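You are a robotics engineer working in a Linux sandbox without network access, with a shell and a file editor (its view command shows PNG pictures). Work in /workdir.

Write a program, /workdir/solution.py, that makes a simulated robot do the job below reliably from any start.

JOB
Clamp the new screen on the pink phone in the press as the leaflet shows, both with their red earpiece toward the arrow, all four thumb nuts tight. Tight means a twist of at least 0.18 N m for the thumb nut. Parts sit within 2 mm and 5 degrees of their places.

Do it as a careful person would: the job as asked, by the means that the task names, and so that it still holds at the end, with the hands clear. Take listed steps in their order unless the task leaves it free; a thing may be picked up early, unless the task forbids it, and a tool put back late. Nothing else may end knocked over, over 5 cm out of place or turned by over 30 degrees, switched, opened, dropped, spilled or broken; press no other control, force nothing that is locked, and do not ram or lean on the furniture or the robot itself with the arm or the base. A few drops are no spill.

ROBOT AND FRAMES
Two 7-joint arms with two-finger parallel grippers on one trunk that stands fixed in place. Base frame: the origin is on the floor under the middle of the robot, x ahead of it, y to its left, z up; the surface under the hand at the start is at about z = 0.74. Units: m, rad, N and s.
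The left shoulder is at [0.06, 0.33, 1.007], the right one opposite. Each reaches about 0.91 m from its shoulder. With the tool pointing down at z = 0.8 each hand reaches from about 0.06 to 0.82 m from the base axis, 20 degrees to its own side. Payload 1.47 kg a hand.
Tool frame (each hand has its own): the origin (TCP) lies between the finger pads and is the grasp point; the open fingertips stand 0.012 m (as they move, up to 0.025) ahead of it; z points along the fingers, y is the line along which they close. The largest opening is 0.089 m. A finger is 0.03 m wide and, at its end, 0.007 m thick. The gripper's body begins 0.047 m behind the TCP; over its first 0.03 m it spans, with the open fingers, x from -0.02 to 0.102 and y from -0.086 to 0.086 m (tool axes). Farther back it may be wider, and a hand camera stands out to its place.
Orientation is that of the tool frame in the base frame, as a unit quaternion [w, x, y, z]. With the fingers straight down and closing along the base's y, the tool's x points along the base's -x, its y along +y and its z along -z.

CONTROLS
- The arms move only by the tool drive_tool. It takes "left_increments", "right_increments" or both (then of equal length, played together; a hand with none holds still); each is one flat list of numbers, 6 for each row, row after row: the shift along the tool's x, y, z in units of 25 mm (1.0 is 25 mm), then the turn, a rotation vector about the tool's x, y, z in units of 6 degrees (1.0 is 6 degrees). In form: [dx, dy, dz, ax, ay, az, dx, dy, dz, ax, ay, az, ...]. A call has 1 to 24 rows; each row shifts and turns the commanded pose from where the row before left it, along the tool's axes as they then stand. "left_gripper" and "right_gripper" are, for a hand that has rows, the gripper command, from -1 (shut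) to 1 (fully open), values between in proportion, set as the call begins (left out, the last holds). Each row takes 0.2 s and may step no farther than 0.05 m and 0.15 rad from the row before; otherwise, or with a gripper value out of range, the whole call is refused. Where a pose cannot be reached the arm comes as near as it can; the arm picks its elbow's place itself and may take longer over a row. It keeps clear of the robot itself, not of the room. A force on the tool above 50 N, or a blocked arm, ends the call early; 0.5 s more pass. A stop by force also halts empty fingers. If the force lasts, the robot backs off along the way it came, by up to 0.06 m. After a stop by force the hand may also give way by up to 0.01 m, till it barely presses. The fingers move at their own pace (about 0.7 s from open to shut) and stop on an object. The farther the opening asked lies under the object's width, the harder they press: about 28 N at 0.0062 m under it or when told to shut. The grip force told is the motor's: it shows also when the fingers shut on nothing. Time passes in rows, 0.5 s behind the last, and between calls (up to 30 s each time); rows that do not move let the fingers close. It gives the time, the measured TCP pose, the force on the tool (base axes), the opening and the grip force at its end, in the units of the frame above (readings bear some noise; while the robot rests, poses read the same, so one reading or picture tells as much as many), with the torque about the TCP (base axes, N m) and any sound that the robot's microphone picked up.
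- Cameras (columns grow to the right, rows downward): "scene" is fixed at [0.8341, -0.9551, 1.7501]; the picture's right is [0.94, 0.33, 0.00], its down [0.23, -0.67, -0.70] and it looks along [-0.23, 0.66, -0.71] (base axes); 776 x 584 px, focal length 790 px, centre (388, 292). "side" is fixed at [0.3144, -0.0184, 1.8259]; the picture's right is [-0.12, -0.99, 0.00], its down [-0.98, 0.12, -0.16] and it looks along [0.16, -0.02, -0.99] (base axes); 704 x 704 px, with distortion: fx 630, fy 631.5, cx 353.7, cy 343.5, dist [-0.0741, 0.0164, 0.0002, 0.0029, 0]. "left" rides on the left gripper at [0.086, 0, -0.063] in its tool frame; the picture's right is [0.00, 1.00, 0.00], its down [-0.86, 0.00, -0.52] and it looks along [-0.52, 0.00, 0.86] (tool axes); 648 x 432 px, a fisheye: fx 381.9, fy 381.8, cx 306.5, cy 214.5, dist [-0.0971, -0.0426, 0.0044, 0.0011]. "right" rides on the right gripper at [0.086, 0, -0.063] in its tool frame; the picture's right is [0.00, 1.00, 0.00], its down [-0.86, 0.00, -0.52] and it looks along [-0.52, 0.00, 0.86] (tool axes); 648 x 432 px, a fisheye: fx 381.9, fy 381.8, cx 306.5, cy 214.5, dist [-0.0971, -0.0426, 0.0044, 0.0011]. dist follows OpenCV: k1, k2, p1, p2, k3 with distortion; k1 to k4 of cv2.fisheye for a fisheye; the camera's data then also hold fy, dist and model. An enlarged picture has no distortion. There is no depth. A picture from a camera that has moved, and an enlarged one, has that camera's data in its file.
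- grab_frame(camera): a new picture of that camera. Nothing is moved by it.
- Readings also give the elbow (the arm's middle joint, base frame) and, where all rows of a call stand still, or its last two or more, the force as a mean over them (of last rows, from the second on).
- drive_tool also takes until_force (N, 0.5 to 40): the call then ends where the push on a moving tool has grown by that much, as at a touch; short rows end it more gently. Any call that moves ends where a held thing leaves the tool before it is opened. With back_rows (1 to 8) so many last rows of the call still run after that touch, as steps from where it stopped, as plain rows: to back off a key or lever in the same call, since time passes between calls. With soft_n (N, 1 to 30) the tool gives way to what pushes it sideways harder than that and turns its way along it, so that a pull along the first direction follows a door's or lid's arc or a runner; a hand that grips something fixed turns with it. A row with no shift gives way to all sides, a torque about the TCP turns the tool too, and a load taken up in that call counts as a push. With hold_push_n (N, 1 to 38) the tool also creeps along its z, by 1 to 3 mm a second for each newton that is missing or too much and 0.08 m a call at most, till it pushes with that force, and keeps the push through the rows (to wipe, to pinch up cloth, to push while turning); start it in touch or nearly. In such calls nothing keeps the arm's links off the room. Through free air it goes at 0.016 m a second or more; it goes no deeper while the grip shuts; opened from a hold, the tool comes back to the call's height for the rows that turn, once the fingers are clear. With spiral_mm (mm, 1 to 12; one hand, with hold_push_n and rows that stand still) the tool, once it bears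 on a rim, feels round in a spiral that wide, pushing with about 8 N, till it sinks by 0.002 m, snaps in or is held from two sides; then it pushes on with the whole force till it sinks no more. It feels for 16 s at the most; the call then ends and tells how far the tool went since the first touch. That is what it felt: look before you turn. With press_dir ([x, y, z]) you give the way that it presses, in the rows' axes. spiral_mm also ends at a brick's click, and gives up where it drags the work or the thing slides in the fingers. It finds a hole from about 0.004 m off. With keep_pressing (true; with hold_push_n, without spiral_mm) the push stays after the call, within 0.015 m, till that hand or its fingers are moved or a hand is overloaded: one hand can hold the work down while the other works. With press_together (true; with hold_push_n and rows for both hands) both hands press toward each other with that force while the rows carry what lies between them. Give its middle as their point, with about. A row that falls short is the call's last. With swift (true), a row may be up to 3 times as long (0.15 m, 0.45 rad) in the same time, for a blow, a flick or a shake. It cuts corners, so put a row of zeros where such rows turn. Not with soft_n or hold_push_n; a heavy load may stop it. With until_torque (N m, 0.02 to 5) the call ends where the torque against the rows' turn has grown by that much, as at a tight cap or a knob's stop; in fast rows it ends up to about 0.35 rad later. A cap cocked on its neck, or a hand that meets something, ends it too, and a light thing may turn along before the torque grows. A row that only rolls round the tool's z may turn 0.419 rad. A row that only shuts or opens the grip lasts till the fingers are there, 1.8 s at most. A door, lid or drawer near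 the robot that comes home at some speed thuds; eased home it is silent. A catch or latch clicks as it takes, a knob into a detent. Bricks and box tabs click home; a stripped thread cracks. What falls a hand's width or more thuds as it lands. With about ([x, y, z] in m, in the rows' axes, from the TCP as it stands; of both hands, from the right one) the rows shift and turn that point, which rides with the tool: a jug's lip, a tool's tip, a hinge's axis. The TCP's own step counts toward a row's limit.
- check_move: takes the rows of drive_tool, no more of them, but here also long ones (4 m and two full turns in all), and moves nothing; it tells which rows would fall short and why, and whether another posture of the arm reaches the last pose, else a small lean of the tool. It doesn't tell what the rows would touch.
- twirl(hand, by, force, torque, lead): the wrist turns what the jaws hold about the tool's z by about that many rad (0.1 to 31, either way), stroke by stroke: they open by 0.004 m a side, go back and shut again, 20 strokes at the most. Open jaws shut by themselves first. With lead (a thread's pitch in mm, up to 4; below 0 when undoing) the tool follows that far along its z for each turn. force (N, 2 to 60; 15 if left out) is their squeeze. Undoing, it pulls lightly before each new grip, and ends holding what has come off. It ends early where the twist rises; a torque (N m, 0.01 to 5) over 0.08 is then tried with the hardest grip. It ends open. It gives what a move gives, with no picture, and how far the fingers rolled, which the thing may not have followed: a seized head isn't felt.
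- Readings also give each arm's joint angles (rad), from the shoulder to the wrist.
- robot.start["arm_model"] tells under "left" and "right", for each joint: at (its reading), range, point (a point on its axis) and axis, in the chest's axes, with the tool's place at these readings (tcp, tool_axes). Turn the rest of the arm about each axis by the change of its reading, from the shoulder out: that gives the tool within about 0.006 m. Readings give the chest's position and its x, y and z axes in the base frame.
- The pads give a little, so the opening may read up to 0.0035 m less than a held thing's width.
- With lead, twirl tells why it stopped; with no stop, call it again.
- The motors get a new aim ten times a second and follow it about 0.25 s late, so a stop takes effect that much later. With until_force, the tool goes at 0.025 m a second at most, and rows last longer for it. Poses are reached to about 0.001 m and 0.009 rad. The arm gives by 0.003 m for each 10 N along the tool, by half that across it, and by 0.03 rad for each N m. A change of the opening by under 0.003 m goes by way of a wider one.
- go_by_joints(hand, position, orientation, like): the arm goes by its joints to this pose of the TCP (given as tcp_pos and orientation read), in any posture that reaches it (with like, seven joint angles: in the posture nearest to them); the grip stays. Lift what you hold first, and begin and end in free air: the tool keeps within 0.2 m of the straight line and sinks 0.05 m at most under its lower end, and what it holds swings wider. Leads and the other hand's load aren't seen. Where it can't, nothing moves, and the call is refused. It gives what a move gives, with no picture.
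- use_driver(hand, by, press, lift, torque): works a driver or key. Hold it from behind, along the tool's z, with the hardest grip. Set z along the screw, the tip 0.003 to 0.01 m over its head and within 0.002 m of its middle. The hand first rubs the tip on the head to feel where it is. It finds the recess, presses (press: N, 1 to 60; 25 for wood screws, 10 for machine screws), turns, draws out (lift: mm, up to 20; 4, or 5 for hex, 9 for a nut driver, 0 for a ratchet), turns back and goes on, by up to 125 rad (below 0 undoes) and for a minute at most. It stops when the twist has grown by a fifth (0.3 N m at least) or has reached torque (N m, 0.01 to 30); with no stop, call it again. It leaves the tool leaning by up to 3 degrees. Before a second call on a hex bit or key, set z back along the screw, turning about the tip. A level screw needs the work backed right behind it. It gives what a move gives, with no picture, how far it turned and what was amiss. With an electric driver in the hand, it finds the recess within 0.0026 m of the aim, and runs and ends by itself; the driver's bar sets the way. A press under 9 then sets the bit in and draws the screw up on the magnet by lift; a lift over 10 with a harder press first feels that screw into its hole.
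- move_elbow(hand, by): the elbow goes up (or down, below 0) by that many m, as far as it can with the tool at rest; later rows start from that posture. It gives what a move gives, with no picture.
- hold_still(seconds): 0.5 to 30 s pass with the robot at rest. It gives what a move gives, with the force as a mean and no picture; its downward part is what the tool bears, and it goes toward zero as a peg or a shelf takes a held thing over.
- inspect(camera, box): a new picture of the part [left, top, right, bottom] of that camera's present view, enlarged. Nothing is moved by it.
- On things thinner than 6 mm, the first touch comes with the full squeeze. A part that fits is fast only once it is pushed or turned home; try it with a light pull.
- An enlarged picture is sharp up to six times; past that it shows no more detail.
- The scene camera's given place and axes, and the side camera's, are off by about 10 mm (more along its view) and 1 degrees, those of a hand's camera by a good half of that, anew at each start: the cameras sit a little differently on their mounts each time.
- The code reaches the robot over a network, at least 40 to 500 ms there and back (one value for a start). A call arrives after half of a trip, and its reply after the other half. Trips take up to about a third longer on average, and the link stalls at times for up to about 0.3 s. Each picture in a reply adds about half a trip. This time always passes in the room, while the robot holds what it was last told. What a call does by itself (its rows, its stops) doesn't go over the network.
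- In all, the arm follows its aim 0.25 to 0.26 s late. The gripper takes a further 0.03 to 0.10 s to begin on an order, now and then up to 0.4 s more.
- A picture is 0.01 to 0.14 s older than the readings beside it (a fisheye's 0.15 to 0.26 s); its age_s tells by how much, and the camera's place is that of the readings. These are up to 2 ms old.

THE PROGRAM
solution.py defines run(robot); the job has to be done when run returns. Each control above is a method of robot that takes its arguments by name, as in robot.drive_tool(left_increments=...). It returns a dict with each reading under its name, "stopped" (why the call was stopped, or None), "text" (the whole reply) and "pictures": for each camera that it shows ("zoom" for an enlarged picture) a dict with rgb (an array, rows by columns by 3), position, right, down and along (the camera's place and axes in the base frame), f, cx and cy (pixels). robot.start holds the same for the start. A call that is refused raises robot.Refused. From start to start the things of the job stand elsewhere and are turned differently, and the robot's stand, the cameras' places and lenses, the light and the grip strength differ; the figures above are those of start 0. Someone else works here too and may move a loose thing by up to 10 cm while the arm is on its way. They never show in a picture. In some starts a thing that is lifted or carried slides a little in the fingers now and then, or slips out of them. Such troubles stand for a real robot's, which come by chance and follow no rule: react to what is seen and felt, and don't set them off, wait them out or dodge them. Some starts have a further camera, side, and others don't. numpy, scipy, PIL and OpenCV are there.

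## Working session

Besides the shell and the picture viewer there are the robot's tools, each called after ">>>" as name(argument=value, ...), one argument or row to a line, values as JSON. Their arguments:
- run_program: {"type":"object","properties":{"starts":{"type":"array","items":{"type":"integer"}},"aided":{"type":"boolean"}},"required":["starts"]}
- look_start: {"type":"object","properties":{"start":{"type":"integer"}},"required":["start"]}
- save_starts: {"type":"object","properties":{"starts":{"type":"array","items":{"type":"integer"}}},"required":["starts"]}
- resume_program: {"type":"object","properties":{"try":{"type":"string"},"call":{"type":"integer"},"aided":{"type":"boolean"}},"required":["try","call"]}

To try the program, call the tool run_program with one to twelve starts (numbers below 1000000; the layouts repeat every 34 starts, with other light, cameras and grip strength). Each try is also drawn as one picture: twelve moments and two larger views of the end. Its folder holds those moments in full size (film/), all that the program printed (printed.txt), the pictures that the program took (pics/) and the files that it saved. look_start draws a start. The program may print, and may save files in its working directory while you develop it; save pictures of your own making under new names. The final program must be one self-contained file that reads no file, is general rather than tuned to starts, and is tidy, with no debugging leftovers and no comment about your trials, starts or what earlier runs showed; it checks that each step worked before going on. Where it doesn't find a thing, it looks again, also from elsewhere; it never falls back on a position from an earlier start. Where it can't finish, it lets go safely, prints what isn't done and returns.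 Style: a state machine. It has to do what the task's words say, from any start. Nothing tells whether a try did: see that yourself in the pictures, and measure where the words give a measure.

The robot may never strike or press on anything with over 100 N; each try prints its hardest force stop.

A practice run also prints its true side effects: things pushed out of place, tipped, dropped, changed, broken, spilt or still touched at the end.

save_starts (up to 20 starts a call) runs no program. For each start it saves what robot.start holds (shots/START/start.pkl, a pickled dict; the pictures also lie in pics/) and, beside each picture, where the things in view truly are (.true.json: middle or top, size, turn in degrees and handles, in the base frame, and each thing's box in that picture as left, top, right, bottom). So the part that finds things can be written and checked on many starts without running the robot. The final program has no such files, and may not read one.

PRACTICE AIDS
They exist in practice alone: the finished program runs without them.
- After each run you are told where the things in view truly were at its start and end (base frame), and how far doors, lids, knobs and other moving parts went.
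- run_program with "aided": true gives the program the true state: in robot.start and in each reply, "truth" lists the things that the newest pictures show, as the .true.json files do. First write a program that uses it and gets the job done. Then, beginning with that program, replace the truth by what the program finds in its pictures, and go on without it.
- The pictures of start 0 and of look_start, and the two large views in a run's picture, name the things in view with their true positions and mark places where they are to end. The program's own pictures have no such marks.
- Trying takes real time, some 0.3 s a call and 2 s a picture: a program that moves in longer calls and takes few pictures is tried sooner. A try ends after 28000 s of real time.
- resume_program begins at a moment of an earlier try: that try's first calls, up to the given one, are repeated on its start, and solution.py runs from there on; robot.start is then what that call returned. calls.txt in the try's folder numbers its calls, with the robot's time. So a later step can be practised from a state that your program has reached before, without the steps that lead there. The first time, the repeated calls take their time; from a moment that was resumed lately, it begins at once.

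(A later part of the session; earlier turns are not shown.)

```bash
cd /workdir; sed -n 1,420p solution.py
```

```text
"""Clamp a new screen on the pink phone in the press.

The hand cameras are calibrated on the press, then a state machine takes each part in turn:
find it, grasp it, measure how it sits in the fingers, seat it and look whether it is seated.
Poses are 4 x 4 matrices in the base frame; a part's origin is the middle of its underside.
"""
from contextlib import suppress
from dataclasses import dataclass, field
from enum import Enum, auto
from itertools import chain, product

import cv2
import numpy as np
from numpy.linalg import inv, norm
from scipy.optimize import least_squares
from scipy.spatial.transform import Rotation

MM = 1e-3
DEG = np.pi / 180
UP = np.array([0.0, 0.0, 1.0])


# ---------------------------------------------------------------- geometry

def frame(place=(0, 0, 0), turn=(0, 0, 0)):
    """The pose with this origin and this rotation vector."""
    pose = np.eye(4)
    pose[:3, :3] = cv2.Rodrigues(np.array(turn, float))[0]
    pose[:3, 3] = place
    return pose


def yawed(angle):
    return frame(turn=(0, 0, angle))


def raised(pose, height):
    return frame((0, 0, height)) @ pose


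def apply(pose, points):
    return points @ pose[:3, :3].T + pose[:3, 3]


def turn_of(pose):
    return Rotation.from_matrix(pose[:3, :3]).as_rotvec()


def tilt_of(pose):
    """The angle between a pose's z axis and the way up."""
    return np.arccos(np.clip(pose[2, 2], -1, 1))


def distance(a, b):
    return norm(a[:3, 3] - b[:3, 3])


def close(a, b, length):
    """Whether two poses differ by less than a length, a degree counting as 1.5 mm."""
    return distance(a, b) < length and norm(turn_of(inv(a) @ b)) < length / (1.5 * MM) * DEG


def at_height(flat, z):
    return np.concatenate([flat, np.full(flat.shape[:-1] + (1,), z)], -1)


def rounded(half_x, half_y, radius, x=0.0):
    """A rectangle with round corners, counterclockwise; given in mm, returned in m."""
    points = []
    for k, (sx, sy) in enumerate([(1, 1), (-1, 1), (-1, -1), (1, -1)]):
        for a in (k + np.linspace(0, 1, 7)) * np.pi / 2:
            points.append((x + sx * (half_x - radius) + radius * np.cos(a),
                           sy * (half_y - radius) + radius * np.sin(a)))
    return np.array(points) * MM


def strip(x0, x1, half_y):
    return rounded((x1 - x0) / 2, half_y, 0, (x0 + x1) / 2)


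def disc(radius):
    return rounded(radius, radius, radius)


def along_outline(polygon, spacing):
    """Evenly spaced points on a polygon, and its outward normals there."""
    steps = np.roll(polygon, -1, 0) - polygon
    lengths = norm(steps, axis=1)
    ends = np.cumsum(lengths)
    count = max(16, int(ends[-1] / spacing))
    places = (np.arange(count) + 0.5) * ends[-1] / count
    side = np.searchsorted(ends, places)
    heading = steps[side] / lengths[side, None]
    points = polygon[side] + heading * (places - ends[side] + lengths[side])[:, None]
    return points, heading[:, ::-1] * (1, -1)


# ---------------------------------------------------------------- the things of the job

MAT, LIGHT, GREEN, BLUE, GOLD, ROSE, PINK, RED, DARK, UNSEEN, ANY, SCARLET = range(12)
# log(red / green) and log(blue / green) of each colour, once balanced on the bench mat
TINTS = [(MAT, -0.24, -0.12), (LIGHT, 0.0, 0.0), (GREEN, -0.56, -0.31), (BLUE, -0.5, 0.6),
         (GOLD, 0.2, -0.9), (GOLD, 0.05, -0.5), (ROSE, 0.27, 0.08), (PINK, 0.65, 0.25),
         (RED, 1.0, -0.07), (RED, 0.55, -0.05)]
MAT_RGB = np.array([0.77, 1.0, 0.885], np.float32)
# Thin red and pink marks blur into paler ones; a large red mark does not.
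ALIKE = {PINK: (ROSE, PINK, RED), RED: (ROSE, PINK, RED), SCARLET: (RED,)}
AWAY, ALWAYS, FACING = -1, 0, 1


@dataclass(eq=False)
class Kind:
    """A prism with coloured marks on it, and how the fingers take it."""
    name: str
    outline: np.ndarray
    height: float
    colour: int
    sides: tuple                                # where its sides begin and end in a picture
    marks: list = field(default_factory=list)   # polygon, height, colour
    holes: list = field(default_factory=list)
    symmetry: int = 1                           # like turns about its axis; 0 if round
    width: float = 58 * MM                      # between the fingers
    waist: float = 5 * MM                       # the height that the fingertips must reach
    overlap: float = 3.5 * MM                   # and how much farther they had best go

    def __post_init__(self):
        low, high = self.sides
        rims = [(self.outline, high, self.colour, AWAY)]
        if low is not None:
            rims += [(self.outline, low, self.colour, FACING), (self.outline, high, ANY, FACING)]
        rims += [(polygon, z, colour, ALWAYS) for polygon, z, colour in self.marks
                 if z <= self.height]
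        rims += [(polygon, self.height, DARK, ALWAYS) for polygon in self.holes]
        self.radius = norm(self.outline, axis=1).max()
        self.rims = []
        for polygon, z, colour, when in rims:
            points, normals = along_outline(polygon, self.radius / 16)
            self.rims.append((at_height(points, z), at_height(normals, 0), colour, when))
        solids = [(self.outline, 0.0), (self.outline, self.height)]
        solids += [(polygon, z) for polygon, z, _ in self.marks if z > self.height]
        self.hull = np.vstack([at_height(along_outline(p, 6 * MM)[0], z) for p, z in solids])

    def middle(self, pose):
        return apply(pose, self.waist * UP)

    def edges(self, eye):
        """The edges that show from a place: points, tangents, outward directions and colour."""
        for points, normals, colour, when in self.rims:
            keep = when * ((eye - points) * normals).sum(1) >= 0
            yield points[keep], np.cross(UP, normals[keep]), normals[keep], colour


class Nut(Kind):
    """A wheel on a hub, which may lie any way up."""
    hub, bore = 7.9 * MM, 3.4 * MM
    spokes = at_height(along_outline(disc(13), 0.8 * MM)[1], 0)

    def __post_init__(self):
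        super().__post_init__()
        rings = [(self.hub, 0.0), (self.radius, self.sides[0]), (self.radius, self.height)]
        self.hull = np.vstack([self.spokes[::4] * radius + z * UP for radius, z in rings])
        self.core = 0.7 * self.hull + 0.3 * self.waist * UP

    def lying(self, middle, tilt, heading=0.0):
        return frame(middle, heading * UP) @ frame(turn=(0, tilt, 0)) @ frame(-self.waist * UP)

    def flipped(self, pose):
        return pose @ frame(2 * self.waist * UP, (np.pi, 0, 0))

    def edges(self, eye):
        low, high = self.sides
        elevation = np.arctan2(eye[2] - (low + high) / 2, norm(eye[:2]))
        above = elevation > 0
        face, near, far = (UP, high, low) if above else (-UP, low, high)
        rim, hub, bore = self.spokes, self.spokes[::2], self.spokes[::4]
        facing = rim @ eye > self.radius
        rings = [(rim[~facing], self.radius, near, face, GOLD),
                 (rim[facing], self.radius, far, -face, ANY),
                 (hub[hub @ eye > self.hub] if above else hub, self.hub, 0.2 * MM, -UP, ANY)]
        if abs(elevation) > 20 * DEG:
            rings.append((bore, self.bore, self.height * above, 0 * UP, DARK))
        for normals, radius, z, outward, colour in rings:
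            normals = normals[~self.hides(normals * radius + z * UP, eye)]
            yield normals * radius + z * UP, np.cross(UP, normals), normals + outward, colour
        flanks = rim[facing != np.roll(facing, 1)]
        levels = np.linspace(low + MM, high - MM, int(12 * np.cos(elevation)))
        normals = np.repeat(flanks, len(levels), 0)
        points = normals * self.radius + np.outer(np.tile(levels, len(flanks)), UP)
        yield points, np.tile(UP, (len(points), 1)), normals, ANY

    def hides(self, points, eye):
        rays = (eye - points) / norm(eye - points, axis=1, keepdims=True)
        steps = points + np.arange(2, 20, 2)[:, None, None] * MM * rays
        radius = np.where(steps[..., 2] > self.sides[0], self.radius, self.hub)
        return ((norm(steps[..., :2], axis=-1) < radius - 0.3 * MM)
                & (steps[..., 2] > 0.3 * MM) & (steps[..., 2] < self.sides[1])).any(0)


# The press's studs in crosswise order, its guide pins, and their tops over its underside.
STUDS = np.array([(52, 44), (-52, -44), (52, -44), (-52, 44)]) * MM
PINS = np.array([(sx * x, sy * y) for x, y in [(62.35, 14), (36, 32.35)]
                 for sx, sy in product((1, -1), repeat=2)]) * MM
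STUD_TOP, PIN_TOP = 50 * MM, 32 * MM
PITCH = 1 * MM

LAYER = rounded(58.85, 28.85, 8.3)
GREEN_PAD = Kind('green silicone pad', LAYER, 5 * MM, GREEN, (0.7 * MM, 4.7 * MM), symmetry=2,
                 waist=3 * MM, overlap=3 * MM)
PHONE = Kind('pink phone', LAYER, 8 * MM, PINK, (0.5 * MM, 7.3 * MM),
             marks=[(strip(-53.3, -46.4, 19.85), 6.8 * MM, BLUE),
                    (strip(-43, 19, 22), 7.2 * MM, DARK),
                    (strip(22.9, 52.85, 23.95), 6.8 * MM, GREEN)])
SCREEN = Kind('new screen', LAYER, 3 * MM, LIGHT, (0.3 * MM, 3 * MM),
              marks=[(strip(-44.35, 44.35, 25.4), 3 * MM, DARK),
                     (strip(50.25, 52.6, 6.9), 3 * MM, RED)], waist=1.5 * MM, overlap=2.5 * MM)
FOAM_PAD = Kind('yellow foam pad', rounded(58.7, 28.75, 8.3), 8 * MM, GOLD, (0.4 * MM, 7.8 * MM),
                symmetry=2)
PLATE = Kind('pressure plate', strip(-65.65, 65.65, 55.65), 8 * MM, DARK, (0.0, 8 * MM),
             marks=[(disc(13), 34 * MM, BLUE)], holes=[disc(3.6) + place for place in STUDS],
             symmetry=2, width=26 * MM, waist=26 * MM, overlap=6 * MM)
NUT = Nut('thumb nut', disc(12.87), 15 * MM, GOLD, (4.4 * MM, 14.6 * MM), symmetry=0,
          width=25 * MM, waist=9.5 * MM, overlap=6 * MM)
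PRESS = Kind('press', rounded(99.5, 61.6, 6), 12 * MM, LIGHT, (None, 12 * MM),
             marks=[(np.array([(76, -12), (94, 0), (76, 12)]) * MM, 12 * MM, SCARLET)])
FLAT = [GREEN_PAD, PHONE, SCREEN, FOAM_PAD]
STACK = FLAT + [PLATE]
EARPIECE = np.array(list(product((50.8, 51.4), range(-5, 6)))) * MM     # on phone and screen

LEAFLET_HALF_WIDTH, LEAFLET_DEPTH, LEAFLET_HEIGHT = 0.21, 0.193, 0.265
BOARD_HEIGHT = 6 * MM
BENCH_Z = 0.74

CELL = 2 * MM
GRID_ORIGIN = np.array([0.2, -0.6])
GRID = np.stack(np.meshgrid(np.arange(420), np.arange(600)), -1) * CELL + GRID_ORIGIN


# ---------------------------------------------------------------- pictures

def picture_pose(picture):
    u, _, vt = np.linalg.svd(np.array([picture[k] for k in ('right', 'down', 'along')]).T)
    pose = frame(picture['position'])
    pose[:3, :3] = u @ vt
    return pose


class Camera:
    """A hand's camera: its stated mount, its calibrated mount and its white balance."""

    def __init__(self, picture, tool):
        self.stated = inv(tool) @ picture_pose(picture)
        self.mount = self.stated
        self.lens = {key: picture.get(key) for key in ('f', 'fy', 'cx', 'cy', 'model', 'dist')}
        self.size = np.array(picture['rgb'].shape[1::-1])
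        pixels = picture['rgb'][::4, ::4].reshape(-1, 3).astype(np.float32)
        mat = pixels[(pixels[:, 1] > 1.1 * pixels[:, 0]) & (pixels[:, 1] > 1.03 * pixels[:, 2])]
        self.gains = MAT_RGB / np.median(mat if len(mat) else pixels, 0)


def to_pixels(lens, rays):
    """Project points given in a camera's own axes."""
    across = np.maximum(norm(rays[..., :2], axis=-1), 1e-9)
    if lens.get('model') == 'fisheye':
        angle = np.minimum(np.arctan2(across, rays[..., 2]), 1.2)
        scale = angle * np.polyval([*lens['dist'][::-1], 1], angle ** 2) / across
    else:
        scale = 1 / np.maximum(rays[..., 2], 1e-3)
    focal = (lens['f'], lens.get('fy') or lens['f'])
    return rays[..., :2] * scale[..., None] * focal + (lens['cx'], lens['cy'])


def sample(image, pixels, method=cv2.INTER_LINEAR, outside=0):
    flat = pixels.reshape(len(pixels), -1, 2).astype(np.float32)
    values = cv2.remap(image, flat, None, method, borderValue=outside)
    return values.reshape(pixels.shape[:-1] + image.shape[2:])


def looks(labels, colour):
    return np.isin(labels, ALIKE.get(colour, colour))


class View:
    """One picture of a hand's camera, with each pixel sorted into a colour."""

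    def __init__(self, picture, camera, tool_place, opening):
        self.lens, self.camera, self.opening = picture, camera, opening
        self.tool = picture_pose(picture) @ inv(camera.stated)
        self.tool[:3, 3] = tool_place
        self.rgb = cv2.GaussianBlur(picture['rgb'].astype(np.float32), (0, 0), 0.7) * camera.gains
        self.brightness = self.rgb.max(2)
        logs = np.log(self.rgb + 0.05)
        red, blue = logs[..., 0] - logs[..., 1], logs[..., 2] - logs[..., 1]
        nearest = np.argmin([(red - r) ** 2 + (blue - b) ** 2 for _, r, b in TINTS], 0)
        self.labels = np.array([colour for colour, _, _ in TINTS], np.uint8)[nearest]
        self.labels[self.brightness < np.where(self.labels == LIGHT, 0.6, 0.22)] = DARK

    @property
    def pose(self):
        return self.tool @ self.camera.mount

    def project(self, points):
        return to_pixels(self.lens, apply(inv(self.pose), points))

    def ray_to(self, pose):
        return (pose - self.pose)[:3, 3] / distance(pose, self.pose)

    def behind_fingers(self, points):
        """Whether the fingers may stand between the camera and these points."""
        eye = self.camera.mount[:3, 3]
        rays = apply(inv(self.tool), points) - eye
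        hidden = np.zeros(points.shape[:-1], bool)
        for x in (0.02, 0.0, -0.02):
            share = (x - eye[0]) / np.minimum(rays[..., 0], -1e-6)
            side = np.abs(eye[1] + share * rays[..., 1]) - self.opening / 2
            z = eye[2] + share * rays[..., 2]
            hidden |= (z < 0.036) & (side > -0.008) & (side < 0.024 + 1.5 * np.maximum(-z, 0))
        return hidden

    def colours(self, points):
        """The colour seen at each point; the fingers and the lens's black rim count as unseen."""
        labels = sample(self.labels, self.project(points), cv2.INTER_NEAREST, UNSEEN)
        rays = apply(inv(self.pose), points)
        off_axis = np.arctan2(norm(rays[..., :2], axis=-1), rays[..., 2])
        doubtful = (labels == DARK) & (self.behind_fingers(points) | (off_axis > 0.8))
        labels[doubtful | (off_axis > 1.0)] = UNSEEN
        return labels

    def blot_out(self, points):
        """Count the outline of some points as unseen, once the thing there has gone."""
        corners = np.clip(self.project(points), -5000, 5000).astype(np.int32)
        cv2.fillConvexPoly(self.labels, cv2.convexHull(corners), UNSEEN)

    def likeness(self, colour):
        """An image that falls by about one at an edge where this colour ends."""
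        if colour == DARK:
            return -np.log(self.brightness + 0.05) / 0.6
        return looks(self.labels, colour).astype(np.float32)


# ---------------------------------------------------------------- finding things

FLATTEST_SIGHT = 22 * DEG   # seen flatter, any upright edge smears into a patch on the bench


def pattern(kind):
    """A kind's patches as seen from above: polygon, polygons cut out, colour, whether it is so."""
    marks = [polygon for polygon, _, _ in kind.marks]
    half = np.abs(kind.outline).max(0)
    patches = [(kind.outline, marks, kind.colour, True)]
    patches += [(polygon, [], colour, True) for polygon, _, colour in kind.marks]
    if kind is not SCREEN:
        inner, outer = (kind.outline * (1 + gap * MM / half) for gap in (4, 14))
        patches.append((outer, [inner], kind.colour, False))
    return patches


def match_pattern(patches, labels, yaws):
    """For each cell of a colour map, how well the pattern fits there at best, and at which yaw."""
    seen = (labels != UNSEEN).astype(np.float32)
    best, best_yaw = np.zeros_like(seen), np.zeros_like(seen)
    for yaw in yaws:
        turn = yawed(yaw)[:2, :2]
        size = np.abs(np.vstack([p[0] for p in patches]) @ turn.T).max(0) // CELL + 2
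        score = 0
        for polygon, cuts, colour, wanted in patches:
            kernel = np.zeros((2 * size[::-1] + 1).astype(int), np.float32)
            for shape, value in [(polygon, 1)] + [(cut, 0) for cut in cuts]:
                corners = np.round((shape @ turn.T / CELL + size) * 16).astype(np.int32)
                cv2.fillPoly(kernel, [corners], value, shift=4)
            hits = (looks(labels, colour) == wanted) * seen
            if kernel.sum() < 150 and kernel.size > 1500:       # a small mark is easily missed
                hits = cv2.dilate(hits, np.ones((5, 5), np.uint8))
            kernel /= kernel.sum()
            share, visible = (cv2.filter2D(m, -1, kernel, borderType=cv2.BORDER_CONSTANT)
                              for m in (hits, seen))
            score = score + np.minimum(share / np.maximum(visible, 0.6), 1) / len(patches)
        best_yaw[score > best] = yaw
        best = np.maximum(best, score)
    return best, best_yaw


def search(kind, view, z, allowed):
    """Rough poses at which a view may show this kind with its underside near z, best first."""
    labels = view.colours(at_height(GRID, z + kind.height))
    labels[~allowed] = UNSEEN
    telling = kind.marks[0][2] if kind in (PRESS, PLATE, SCREEN) else kind.colour
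    rows, columns = np.nonzero(looks(labels, telling))
    if len(rows) < 8:
        return []
    pad = int(2 * kind.radius / CELL) + 8
    part = np.s_[max(0, rows.min() - pad):rows.max() + pad,
                 max(0, columns.min() - pad):columns.max() + pad]
    yaws = np.arange(0, 360 / kind.symmetry, 10) * DEG if kind.symmetry else [0.0]
    score, yaw = match_pattern(pattern(kind), labels[part], yaws)
    eye = view.pose[:3, 3]
    score[norm(GRID[part] - eye[:2], axis=-1) * np.tan(FLATTEST_SIGHT) > eye[2] - z] = 0
    found = []
    while score.max() > 0.68 and len(found) < 6:
        cell = np.unravel_index(score.argmax(), score.shape)
        place = GRID[part][cell]
        found.append((float(score[cell]), frame((*place, z), (0, 0, yaw[cell]))))
        score[norm(GRID[part] - place, axis=-1) < max(0.8 * kind.radius, 0.02)] = 0
    return found


def find_edges(kind, pose, view, reach):
    """Seek the kind's edges within reach of where the pose puts them.

    Returns the model points found, their pixels, the picture's normals scaled to m a pixel,
    and how many points should be in sight.
    """
    eye = view.pose[:3, 3]
    found, in_sight = [], 0
    for local, tangents, normals, colour in kind.edges(apply(inv(pose), eye)):
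        points, outward = apply(pose, local), normals @ pose[:3, :3].T
        pixels = view.project(points)
        keep = ((pixels > 4) & (pixels < np.array(view.rgb.shape[1::-1]) - 5)).all(1)
        if kind is not PLATE and keep.any():
            keep &= np.any([view.colours(points + side * MM * outward) != UNSEEN
                            for side in (-2, 2)], 0)
```

```bash
cd /workdir; sed -n 420,860p solution.py
```

```text
                            for side in (-2, 2)], 0)
        if not keep.any():
            continue
        local, points, outward, pixels = local[keep], points[keep], outward[keep], pixels[keep]
        in_sight += len(local)
        tangent = view.project(points + 0.1 * MM * tangents[keep] @ pose[:3, :3].T) - pixels
        tangent /= norm(tangent, axis=1, keepdims=True) + 1e-12
        normal = tangent[:, ::-1] * (1, -1)
        shift = view.project(points + 0.1 * MM * outward) - pixels
        normal *= np.sign((normal * shift).sum(1, keepdims=True))
        pixel_size = norm(points - eye, axis=1) / view.lens['f']
        span = max(2.0, reach / np.median(pixel_size))
        offsets = np.arange(-span - 4, span + 4.1, 0.5)
        lines = (pixels[:, None, None] + offsets[:, None, None] * normal[:, None, None]
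                 + np.array([-1.0, 0, 1])[:, None] * tangent[:, None, None])
        profile = sample(view.rgb, lines).mean(2)
        step = norm(profile[:, 9:-5] - profile[:, 5:-9], axis=-1)
        left, middle, right = step[:, :-2], step[:, 1:-1], step[:, 2:]
        merit = middle * (middle >= left) * (middle >= right)
        if colour != ANY:
            like = cv2.blur(sample(view.likeness(colour), lines).mean(2), (5, 1))
            merit *= np.clip(like[:, 3:-13] - like[:, 13:-3], 0, 1)
        merit *= 1 - 0.5 * (offsets[8:-8] / span) ** 2
        rows, peak = np.arange(len(local)), merit.argmax(1)
        a, b, c = left[rows, peak], middle[rows, peak], right[rows, peak]
        offset = offsets[8:-8][peak] + 0.25 * (a - c) / np.minimum(a - 2 * b + c, -1e-6)
        good = merit[rows, peak] > 0.02
        found.append(np.c_[local, pixels + offset[:, None] * normal,
                           normal * pixel_size[:, None]][good])
    table = np.vstack(found) if found else np.zeros((0, 7))
    return table[:, :3], table[:, 3:5], table[:, 5:], in_sight


def misfit(pose, view, edges):
    """How far, in m, each edge point lies from where the pose puts it."""
    local, pixels, normals, _ = edges
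    return ((view.project(apply(pose, local)) - pixels) * normals).sum(1)


def fit(kind, guess, view, reach=8 * MM, rise=10 * MM, tip=10 * DEG):
    """Fit a pose to the edges in a view; rise and tip tell how far off the guess may be.

    Returns the pose and the share of its edges that the view confirms.
    """
    doubt = np.array([0.03, 0.03, rise, tip, tip, 0.3])
    pixel_size = distance(guess, view.pose) / view.lens['f']
    pose, nudges = guess, [frame(d[:3], d[3:]) for d in np.eye(6) * 1e-5]
    for span in np.geomspace(reach, max(0.8 * MM, 2 * pixel_size), 7):
        edges = find_edges(kind, pose, view, span)
        if len(edges[0]) < 12:
            return guess, 0.0
        spread = max(span / 5, 0.5 * pixel_size)
        for _ in range(3):
            error = misfit(pose, view, edges)
            slopes = np.array([misfit(pose @ n, view, edges) - error for n in nudges]).T / 1e-5
            weight = 25 / len(error) / (spread ** 2 + error ** 2)
            drift = inv(guess) @ pose
            change = -np.linalg.solve(
                slopes.T * weight @ slopes + np.diag(doubt ** -2),
                slopes.T * weight @ error + np.r_[drift[:3, 3], turn_of(drift)] / doubt ** 2)
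            pose = pose @ frame(change[:3], change[3:])
    if kind is NUT and looks(view.colours(apply(pose, NUT.core)), GOLD).mean() < 0.3:
        return guess, 0.0
    near = misfit(pose, view, edges) / max(0.35 * MM, 1.2 * pixel_size)
    return pose, np.exp(-near ** 2 / 2).sum() / max(edges[3], 24)


def fit_closely(kind, guess, view):
    """The best of many fits, since one fit may settle on the wrong one of two close edges."""
    best = max((fit(kind, guess, view, reach) for reach in (7 * MM, 2.5 * MM)), key=share_of)
    for _ in range(2):
        pose, share = best
        nudges = [(view.ray_to(pose) * 3 * MM, (0, 0, 0)), ((0, 0, 2 * MM), (0, 0, 0)),
                  ((0, 0, 0), (4 * DEG, 0, 0)), ((0, 0, 0), (0, 3 * DEG, 0))]
        for (shift, turn), sign in product(nudges, (1, -1)):
            start = frame(sign * np.array(shift)) @ pose @ frame(turn=sign * np.array(turn))
            best = max(best, fit(kind, start, view, 1.8 * MM), key=share_of)
        if best[1] < share + 0.03:
            break
    return best


def share_of(result):
    return result[1]


def is_steady(nut):
    """Whether a nut lies on one of its faces or on its rim, where it stays by itself."""
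    return abs(np.sin(2 * tilt_of(nut))) < np.sin(8 * DEG)


def shows_earpiece(kind, pose, view):
    return looks(view.colours(apply(pose, at_height(EARPIECE, kind.height))), RED).mean() > 0.4


def measure(kind, guess, others, view):
    """Fit a part closely; if it does not lie quite as guessed, try the other guesses too."""
    def worth(result):
        return result[1] + 0.1 * (kind is NUT and is_steady(result[0]))

    best = fit_closely(kind, guess, view)
    sure, reach, tip = (0.85, 5 * MM, 3 * DEG) if kind is NUT else (0.55, 7 * MM, 20 * DEG)
    if best[1] < sure:
        fits = sorted((fit(kind, other, view, reach, tip=tip) for other in others), key=worth)
        rival = max((fit_closely(kind, pose, view) for pose, _ in fits[-2:]), key=worth)
        best = rival if worth(rival) > worth(best) + 0.04 else best
    if kind in (PHONE, SCREEN) and not shows_earpiece(kind, best[0], view):
        turned = fit_closely(kind, best[0] @ yawed(np.pi), view)
        best = turned if shows_earpiece(kind, turned[0], view) else best
    return best


def ways_to_lie(kind, guess):
    if kind is not NUT:
        return [guess @ frame(turn=(x * DEG, y * DEG, 0))
                for x, y in product((-15, 0, 15), repeat=2)]
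    lies = chain([(0, 0), (180, 0)], product([90], range(0, 360, 20)),
                 product((30, 60, 120, 150), range(0, 360, 45)))
    return [NUT.lying(NUT.middle(guess), tilt * DEG, heading * DEG) for tilt, heading in lies]


def calibrate(views, press):
    """Adjust the cameras' mounts and the press's pose to its edges in all these views.

    Returns the press's pose and the median misfit.
    """
    cameras = list({id(view.camera): view.camera for view in views}.values())
    sightings = []
    for view in views:
        pose, share = fit(PRESS, press, view, 32 * MM, 20 * MM, 3 * DEG)
        if share > 0.6:
            sightings.append((view, find_edges(PRESS, pose, view, 0.8 * MM)))
    if any(sum(view.camera is camera for view, _ in sightings) < 3 for camera in cameras):
        return press, np.inf

    def set_up(x):
        for camera, change in zip(cameras, x[4:].reshape(-1, 6)):
            camera.mount = camera.stated @ frame(change[:3], change[3:])
        return press @ frame(x[:3], (0, 0, x[3]))

    def errors(x):
        pose = set_up(x)
        return np.concatenate([misfit(pose, view, edges) for view, edges in sightings] + [x / 50])

    x = np.zeros(4 + 6 * len(cameras))
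    for spread in (5 * MM, 0.5 * MM, 0.12 * MM):
        x = least_squares(errors, x, loss='cauchy', f_scale=spread, x_scale=MM).x
    return set_up(x), np.median(np.abs(errors(x)))


# ---------------------------------------------------------------- the bench as a height map

COLOUR_HEIGHTS = np.array([0, 6, 21, 50, 26, 13, 21, 21, 24, 30]) * MM


def inside(polygon, margin=0.0):
    """The cells of the grid that lie within a margin of the convex hull of some points."""
    cells = np.zeros(GRID.shape[:2], np.uint8)
    corners = np.round((polygon[:, :2] - GRID_ORIGIN) / CELL * 16).astype(np.int32)
    cv2.fillConvexPoly(cells, cv2.convexHull(corners), 1, shift=4)
    return grown(cells, margin) > 0


def grown(image, margin):
    size = 2 * int(round(margin / CELL)) + 1
    return cv2.dilate(image, cv2.getStructuringElement(cv2.MORPH_ELLIPSE, (size, size)))


def opened(image, width):
    """An image without its peaks and ridges that are narrower than a width."""
    return cv2.morphologyEx(image, cv2.MORPH_OPEN, np.ones((round(width / CELL),) * 2, np.uint8))


def look_up(image, points):
    cells = np.round((points[..., :2] - GRID_ORIGIN) / CELL).astype(int)
    return image[np.clip(cells[..., 1], 0, image.shape[0] - 1),
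                 np.clip(cells[..., 0], 0, image.shape[1] - 1)]


class Bench:
    """What lies where on the bench: a colour map, and the press and leaflet as solids."""

    def __init__(self):
        self.z = BENCH_Z
        self.labels = np.full(GRID.shape[:2], UNSEEN, np.uint8)
        self.detail = np.zeros(GRID.shape[:2])
        self.press = None
        self.leaflet = None     # origin in the middle of its front edge, x toward its back
        self.fitted = []        # kind and pose of each part that is in the press

    def take_in(self, view, allowed=True, ageing=0.6):
        """Copy a view's colours into the map wherever it shows the bench well enough."""
        points = at_height(GRID, self.z + BOARD_HEIGHT)
        labels = cv2.medianBlur(view.colours(points), 3)
        rays = view.pose[:3, 3] - points
        detail = rays[..., 2] / (rays ** 2).sum(-1)
        self.detail *= ageing
        better = allowed & (labels != UNSEEN) & (detail > self.detail)
        self.labels[better], self.detail[better] = labels[better], detail[better]

    def covered_by(self, kind, pose, view, level=BOARD_HEIGHT):
        """The cells that a thing stands on, or hides at a level over the bench in a view."""
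        points, eye = apply(pose, kind.hull), view.pose[:3, 3]
        stretch = (eye[2] - self.z - level) / (eye[2] - points[:, 2:])
        return inside(np.vstack([points, eye + (points - eye) * stretch]), 3 * MM)

    def find_leaflet(self):
        """Find the leaflet: a long straight edge with the mat before it and print behind it."""
        half = LEAFLET_HALF_WIDTH / MM
        patches = [(strip(6, 18, half - 4), [], LIGHT, True),
                   (strip(18, 150, half - 4), [], MAT, False),
                   (strip(-12, -2, half), [], MAT, True),
                   (strip(-2, 10, half + 20), [strip(-9, 19, half + 6)], MAT, True)]
        score, yaw = match_pattern(patches, self.labels, np.arange(-30, 31, 2) * DEG)
        cell = np.unravel_index(score.argmax(), score.shape)
        if score[cell] > 0.75:
            self.leaflet = frame((*GRID[cell], self.z), (0, 0, yaw[cell]))

    def leaflet_corners(self):
        return apply(self.leaflet, np.array([
            (x, side * LEAFLET_HALF_WIDTH, z) for side in (1, -1)
            for x, z in [(0, 0), (LEAFLET_DEPTH, 0), (LEAFLET_DEPTH, LEAFLET_HEIGHT)]]))

    def leaflet_gap(self, points):
        """How far the nearest of some points is from the leaflet's slope and sides."""
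        x, y, z = apply(inv(self.leaflet), points).T
        before = (z * LEAFLET_DEPTH - x * LEAFLET_HEIGHT) / np.hypot(LEAFLET_DEPTH, LEAFLET_HEIGHT)
        return np.maximum(before, np.abs(y) - LEAFLET_HALF_WIDTH).min()

    def mat(self):
        """The cells within the outline of the bench's mat, as far as that has been seen."""
        return inside(GRID[opened((self.labels == MAT).astype(np.uint8), 0.03) > 0])

    def in_sight(self, view):
        """The cells of the work area that neither leaflet nor fitted parts hide in a view."""
        corners, eye = self.leaflet_corners(), view.pose[:3, 3]
        drop = np.maximum(eye[2] - corners[:, 2:], 0.1 * (eye[2] - self.z))
        shadow = eye + (corners - eye) * (eye[2] - self.z) / drop
        hidden = [inside(np.vstack([corners, shadow]))]
        hidden += [self.covered_by(kind, pose, view) for kind, pose in self.fitted]
        return (np.abs(GRID[..., 1] - self.press[1, 3]) < 0.57) & ~np.any(hidden, 0)

    def heights(self, without=None):
        """The top of everything but the leaflet, leaving out the colours of some cells."""
        heights = COLOUR_HEIGHTS[self.labels]
        # A narrow dark strip is the shaded side of its neighbour, and no higher than that.
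        heights = np.where(self.labels == DARK, opened(heights, 0.01), heights)
        if without is not None:
            heights[without] = 0
        heights[inside(self.leaflet_corners(), 4 * MM)] = 2 * MM
        base = apply(self.press, PRESS.hull)
        heights[inside(base, 4 * MM)] = 0
        heights[inside(base, 1 * MM)] = PRESS.height
        solids = [apply(pose, at_height(kind.outline, kind.height)) for kind, pose in self.fitted]
        solids += [apply(pose, at_height(polygon, z)) for kind, pose in self.fitted
                   for polygon, z, _ in kind.marks if z > kind.height]
        solids += [apply(self.press, at_height(disc(3) + place, top))
                   for places, top in ((PINS, PIN_TOP), (STUDS, STUD_TOP)) for place in places]
        for points in solids:
            cells = inside(points)
            heights[cells] = np.maximum(heights[cells], points[:, 2].max() - self.z)
        return (heights + self.z).astype(np.float32)


# ---------------------------------------------------------------- an arm

DOWN = np.diag([-1.0, 1.0, -1.0, 1.0])      # the fingers straight down, at yaw zero
WRIST_BACK, WRIST_ASIDE = 0.2467, 0.076     # from the TCP to the middle of the wrist
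REACH = 0.646                               # from the shoulder to the middle of the wrist
WRIST_TURNS = (35 * DEG, 325 * DEG)         # the tool's yaw against the arm, clear of the stops
FULL_OPENING = 0.0889
HALF_FINGER = 15 * MM
EYE = np.array([0.086, 0.0, -0.063])        # the camera in the tool's frame


class Trouble(Exception):
    """A step did not go as planned."""


def fingertip(opening):
    """How far the fingertips stand ahead of the TCP; they swing forward as they close."""
    return np.sqrt(0.055 ** 2 - (opening / 2 - 0.0089) ** 2) - 0.0298


def finger_points(opening):
    tip, half = fingertip(opening), opening / 2
    return np.array([(x, side * (half + out * MM), tip - back * MM) for side in (1, -1)
                     for x in np.linspace(-HALF_FINGER, HALF_FINGER, 7)
                     for out, back in [(0, 0), (3.5, 0), (7, 0), (0, 12), (9, 12), (11, 25)]])


def body_points(opening):
    """Points on the finger links, the camera, the gripper's body and the wrist."""
    tip, half = fingertip(opening), opening / 2
    points = [(x, side * (half + out), tip - back) for side in (1, -1) for x in (-0.015, 0.015)
              for out, back in [(0.025, 0.04), (0.042, 0.055), (0.042, 0.07)]]
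    points += list(product((0.04, 0.07, 0.104), (-0.022, 0.022), (-0.047, -0.1)))
    points += [(radius * np.cos(a), 1.15 * radius * np.sin(a), z) for a in np.arange(12) * 30 * DEG
               for radius, z in [(0.04, -0.08), (0.045, -0.13), (0.05, -0.19), (0.055, -0.26)]]
    points += [(0.055 * np.cos(a) - WRIST_ASIDE, y, 0.055 * np.sin(a) - WRIST_BACK)
               for a in np.arange(8) * 45 * DEG for y in (-0.05, 0.05)]
    return np.array(points)


def slant(tool):
    """How far the fingers are from pointing straight down."""
    return np.pi - tilt_of(tool)


def split(tool):
    """A tool pose as its place, its lean from the vertical and its yaw."""
    axis = np.cross((0, 0, -1), tool[:3, 2])
    lean = axis * np.arctan2(norm(axis), -tool[2, 2]) / max(norm(axis), 1e-9)
    upright = frame(turn=-lean) @ tool @ DOWN
    return tool[:3, 3], lean, np.arctan2(upright[1, 0], upright[0, 0])


def joined(place, lean, yaw):
    return frame(place, lean) @ yawed(yaw) @ DOWN


def backed(tool, length):
    return tool @ frame((0, 0, -length))


class Arm:
    def __init__(self, robot, hand):
        self.robot, self.hand, self.reading = robot, hand, robot.start
        self.side = 1 if hand == 'left' else -1
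        self.shoulder = np.add(robot.start['chest position'],
                               robot.start['arm_model'][hand]['point'][0])
        self.home = joined(self.shoulder + (0.5, self.side * 0.19, -0.06), np.zeros(3), np.pi)
        self.camera = Camera(robot.start['pictures'][hand], self.tool)
        self.load = None        # the kind in the fingers
        self.hold = None        # its pose in the tool's frame

    def read(self, name):
        return self.reading[f'{self.hand}_{name}']

    @property
    def tool(self):
        w, x, y, z = self.read('orientation')
        return frame(self.read('tcp_pos'), Rotation.from_quat((x, y, z, w)).as_rotvec())

    @property
    def opening(self):
        return self.read('opening')

    @property
    def holds_on_edge(self):
        """Whether a flat part, taken aslant, has swung upright between the pads."""
        return self.load in FLAT and 1 * MM < self.opening < self.load.height + 3 * MM

    @property
    def is_twisted(self):
        """Whether the upper arm or the forearm is rolled over, which costs reach."""
        joints = self.read('joint angles')
        return abs(joints[2]) > 1.4 or abs(joints[4]) > 1.8

    def untwist(self):
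        like = [-self.side * self.bearing(self.tool), 0.3, 0, 1.6, 0, 1.3,
                self.wrist_turn(self.tool) - np.pi]
        self.reading = self.robot.go_by_joints(hand=self.hand, position=self.read('tcp_pos'),
                                               orientation=self.read('orientation'), like=like)

    def stretch(self, tool):
        """The distance from the shoulder to the wrist that a tool pose takes."""
        x, y, z = apply(inv(backed(tool, WRIST_BACK)), self.shoulder)
        return np.hypot(z, np.hypot(x, y) - WRIST_ASIDE)

    def bearing(self, tool):
        x, y, _ = backed(tool, WRIST_BACK)[:3, 3] - self.shoulder
        return np.arctan2(y, x)

    def wrist_turn(self, tool):
        return self.side * (split(tool)[2] - self.bearing(tool)) % (2 * np.pi)

    def reaches(self, tool, spare=0.0):
        other_shoulder = self.shoulder * (1, -1, 1)
        return (0.25 < self.stretch(tool) <= REACH - spare
                and norm(backed(tool, WRIST_BACK)[:3, 3] - other_shoulder) > 0.35
                and WRIST_TURNS[0] < self.wrist_turn(tool) < WRIST_TURNS[1])

    def drawn_in(self, tool):
        """The pose, shifted toward the shoulder as far as the arm's reach demands."""
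        inward = -np.array([np.cos(self.bearing(tool)), np.sin(self.bearing(tool)), 0])
        for _ in range(150):
            if self.stretch(tool) <= REACH:
                break
            tool = frame(inward * 2 * MM) @ tool
        return tool

    def sweep(self, start, goal):
        """The poses from start to goal, with the wrist turning the way that avoids its stops."""
        now = self.read('joint angles')[6] + np.pi
        turn = now + (self.wrist_turn(start) - now + np.pi) % (2 * np.pi) - np.pi
        (place, lean, yaw), (place_to, lean_to, _) = split(start), split(goal)
        yaw_to = (yaw + self.side * (self.wrist_turn(goal) - turn)
                  + self.bearing(goal) - self.bearing(start))
        count = int(max(distance(start, goal) / 0.03,
                        (abs(yaw_to - yaw) + norm(lean_to - lean)) / 0.12)) + 1
        return [self.drawn_in(joined(place + (place_to - place) * t, lean + (lean_to - lean) * t,
                                     yaw + (yaw_to - yaw) * t))
                for t in np.linspace(0, 1, count + 1)]

    def follow(self, poses, step=0.04, **options):
        """Drive through the poses; returns whether a touch that was asked for ended the move."""
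        rows, aims, last = [], [], self.tool
        for pose in poses:
            move = inv(last) @ pose
            count = int(max(norm(move[:3, 3]) / step, norm(turn_of(move)) / 0.14)) + 1
            turn = turn_of(move) / count
            rows += [np.r_[frame(turn=-k * turn)[:3, :3] @ move[:3, 3] / count / 0.025,
                           turn / (6 * DEG)] for k in range(count)]
            aims += [last @ frame(move[:3, 3] * (k + 1) / count, turn * (k + 1))
                     for k in range(count)]
            last = pose
        for first in range(0, len(rows), 24):
            options[f'{self.hand}_increments'] = np.ravel(rows[first:first + 24]).tolist()
            self.reading = self.robot.drive_tool(**options)
            if self.load:
                self.feel_load()
            if self.reading['stopped']:
                if {'until_force', 'hold_push_n'} & set(options):
                    return True
                raise Trouble(f"the {self.hand} arm stopped: {self.reading['stopped']}")
            if 'hold_push_n' not in options and not close(self.tool, aims[:first + 24][-1], 0.02):
                raise Trouble(f'the {self.hand} arm cannot follow its way')
        return False

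    def settle(self, goal, within=0.4 * MM, **options):
        """Close in on a pose by the readings; returns whether a touch came first."""
        for attempt in range(10):
            miss = inv(self.tool) @ goal
            shift, turn = miss[:3, 3], turn_of(miss)
            allowed = within * (1 + 0.15 * attempt)
            if norm(shift * (1, 1, 0.6)) < allowed and norm(turn) < 18 * allowed:
                break
            gain = 0.75 if attempt else 1.0
            if self.follow([self.tool @ frame(gain * shift, gain * turn)], **options):
                return True
```

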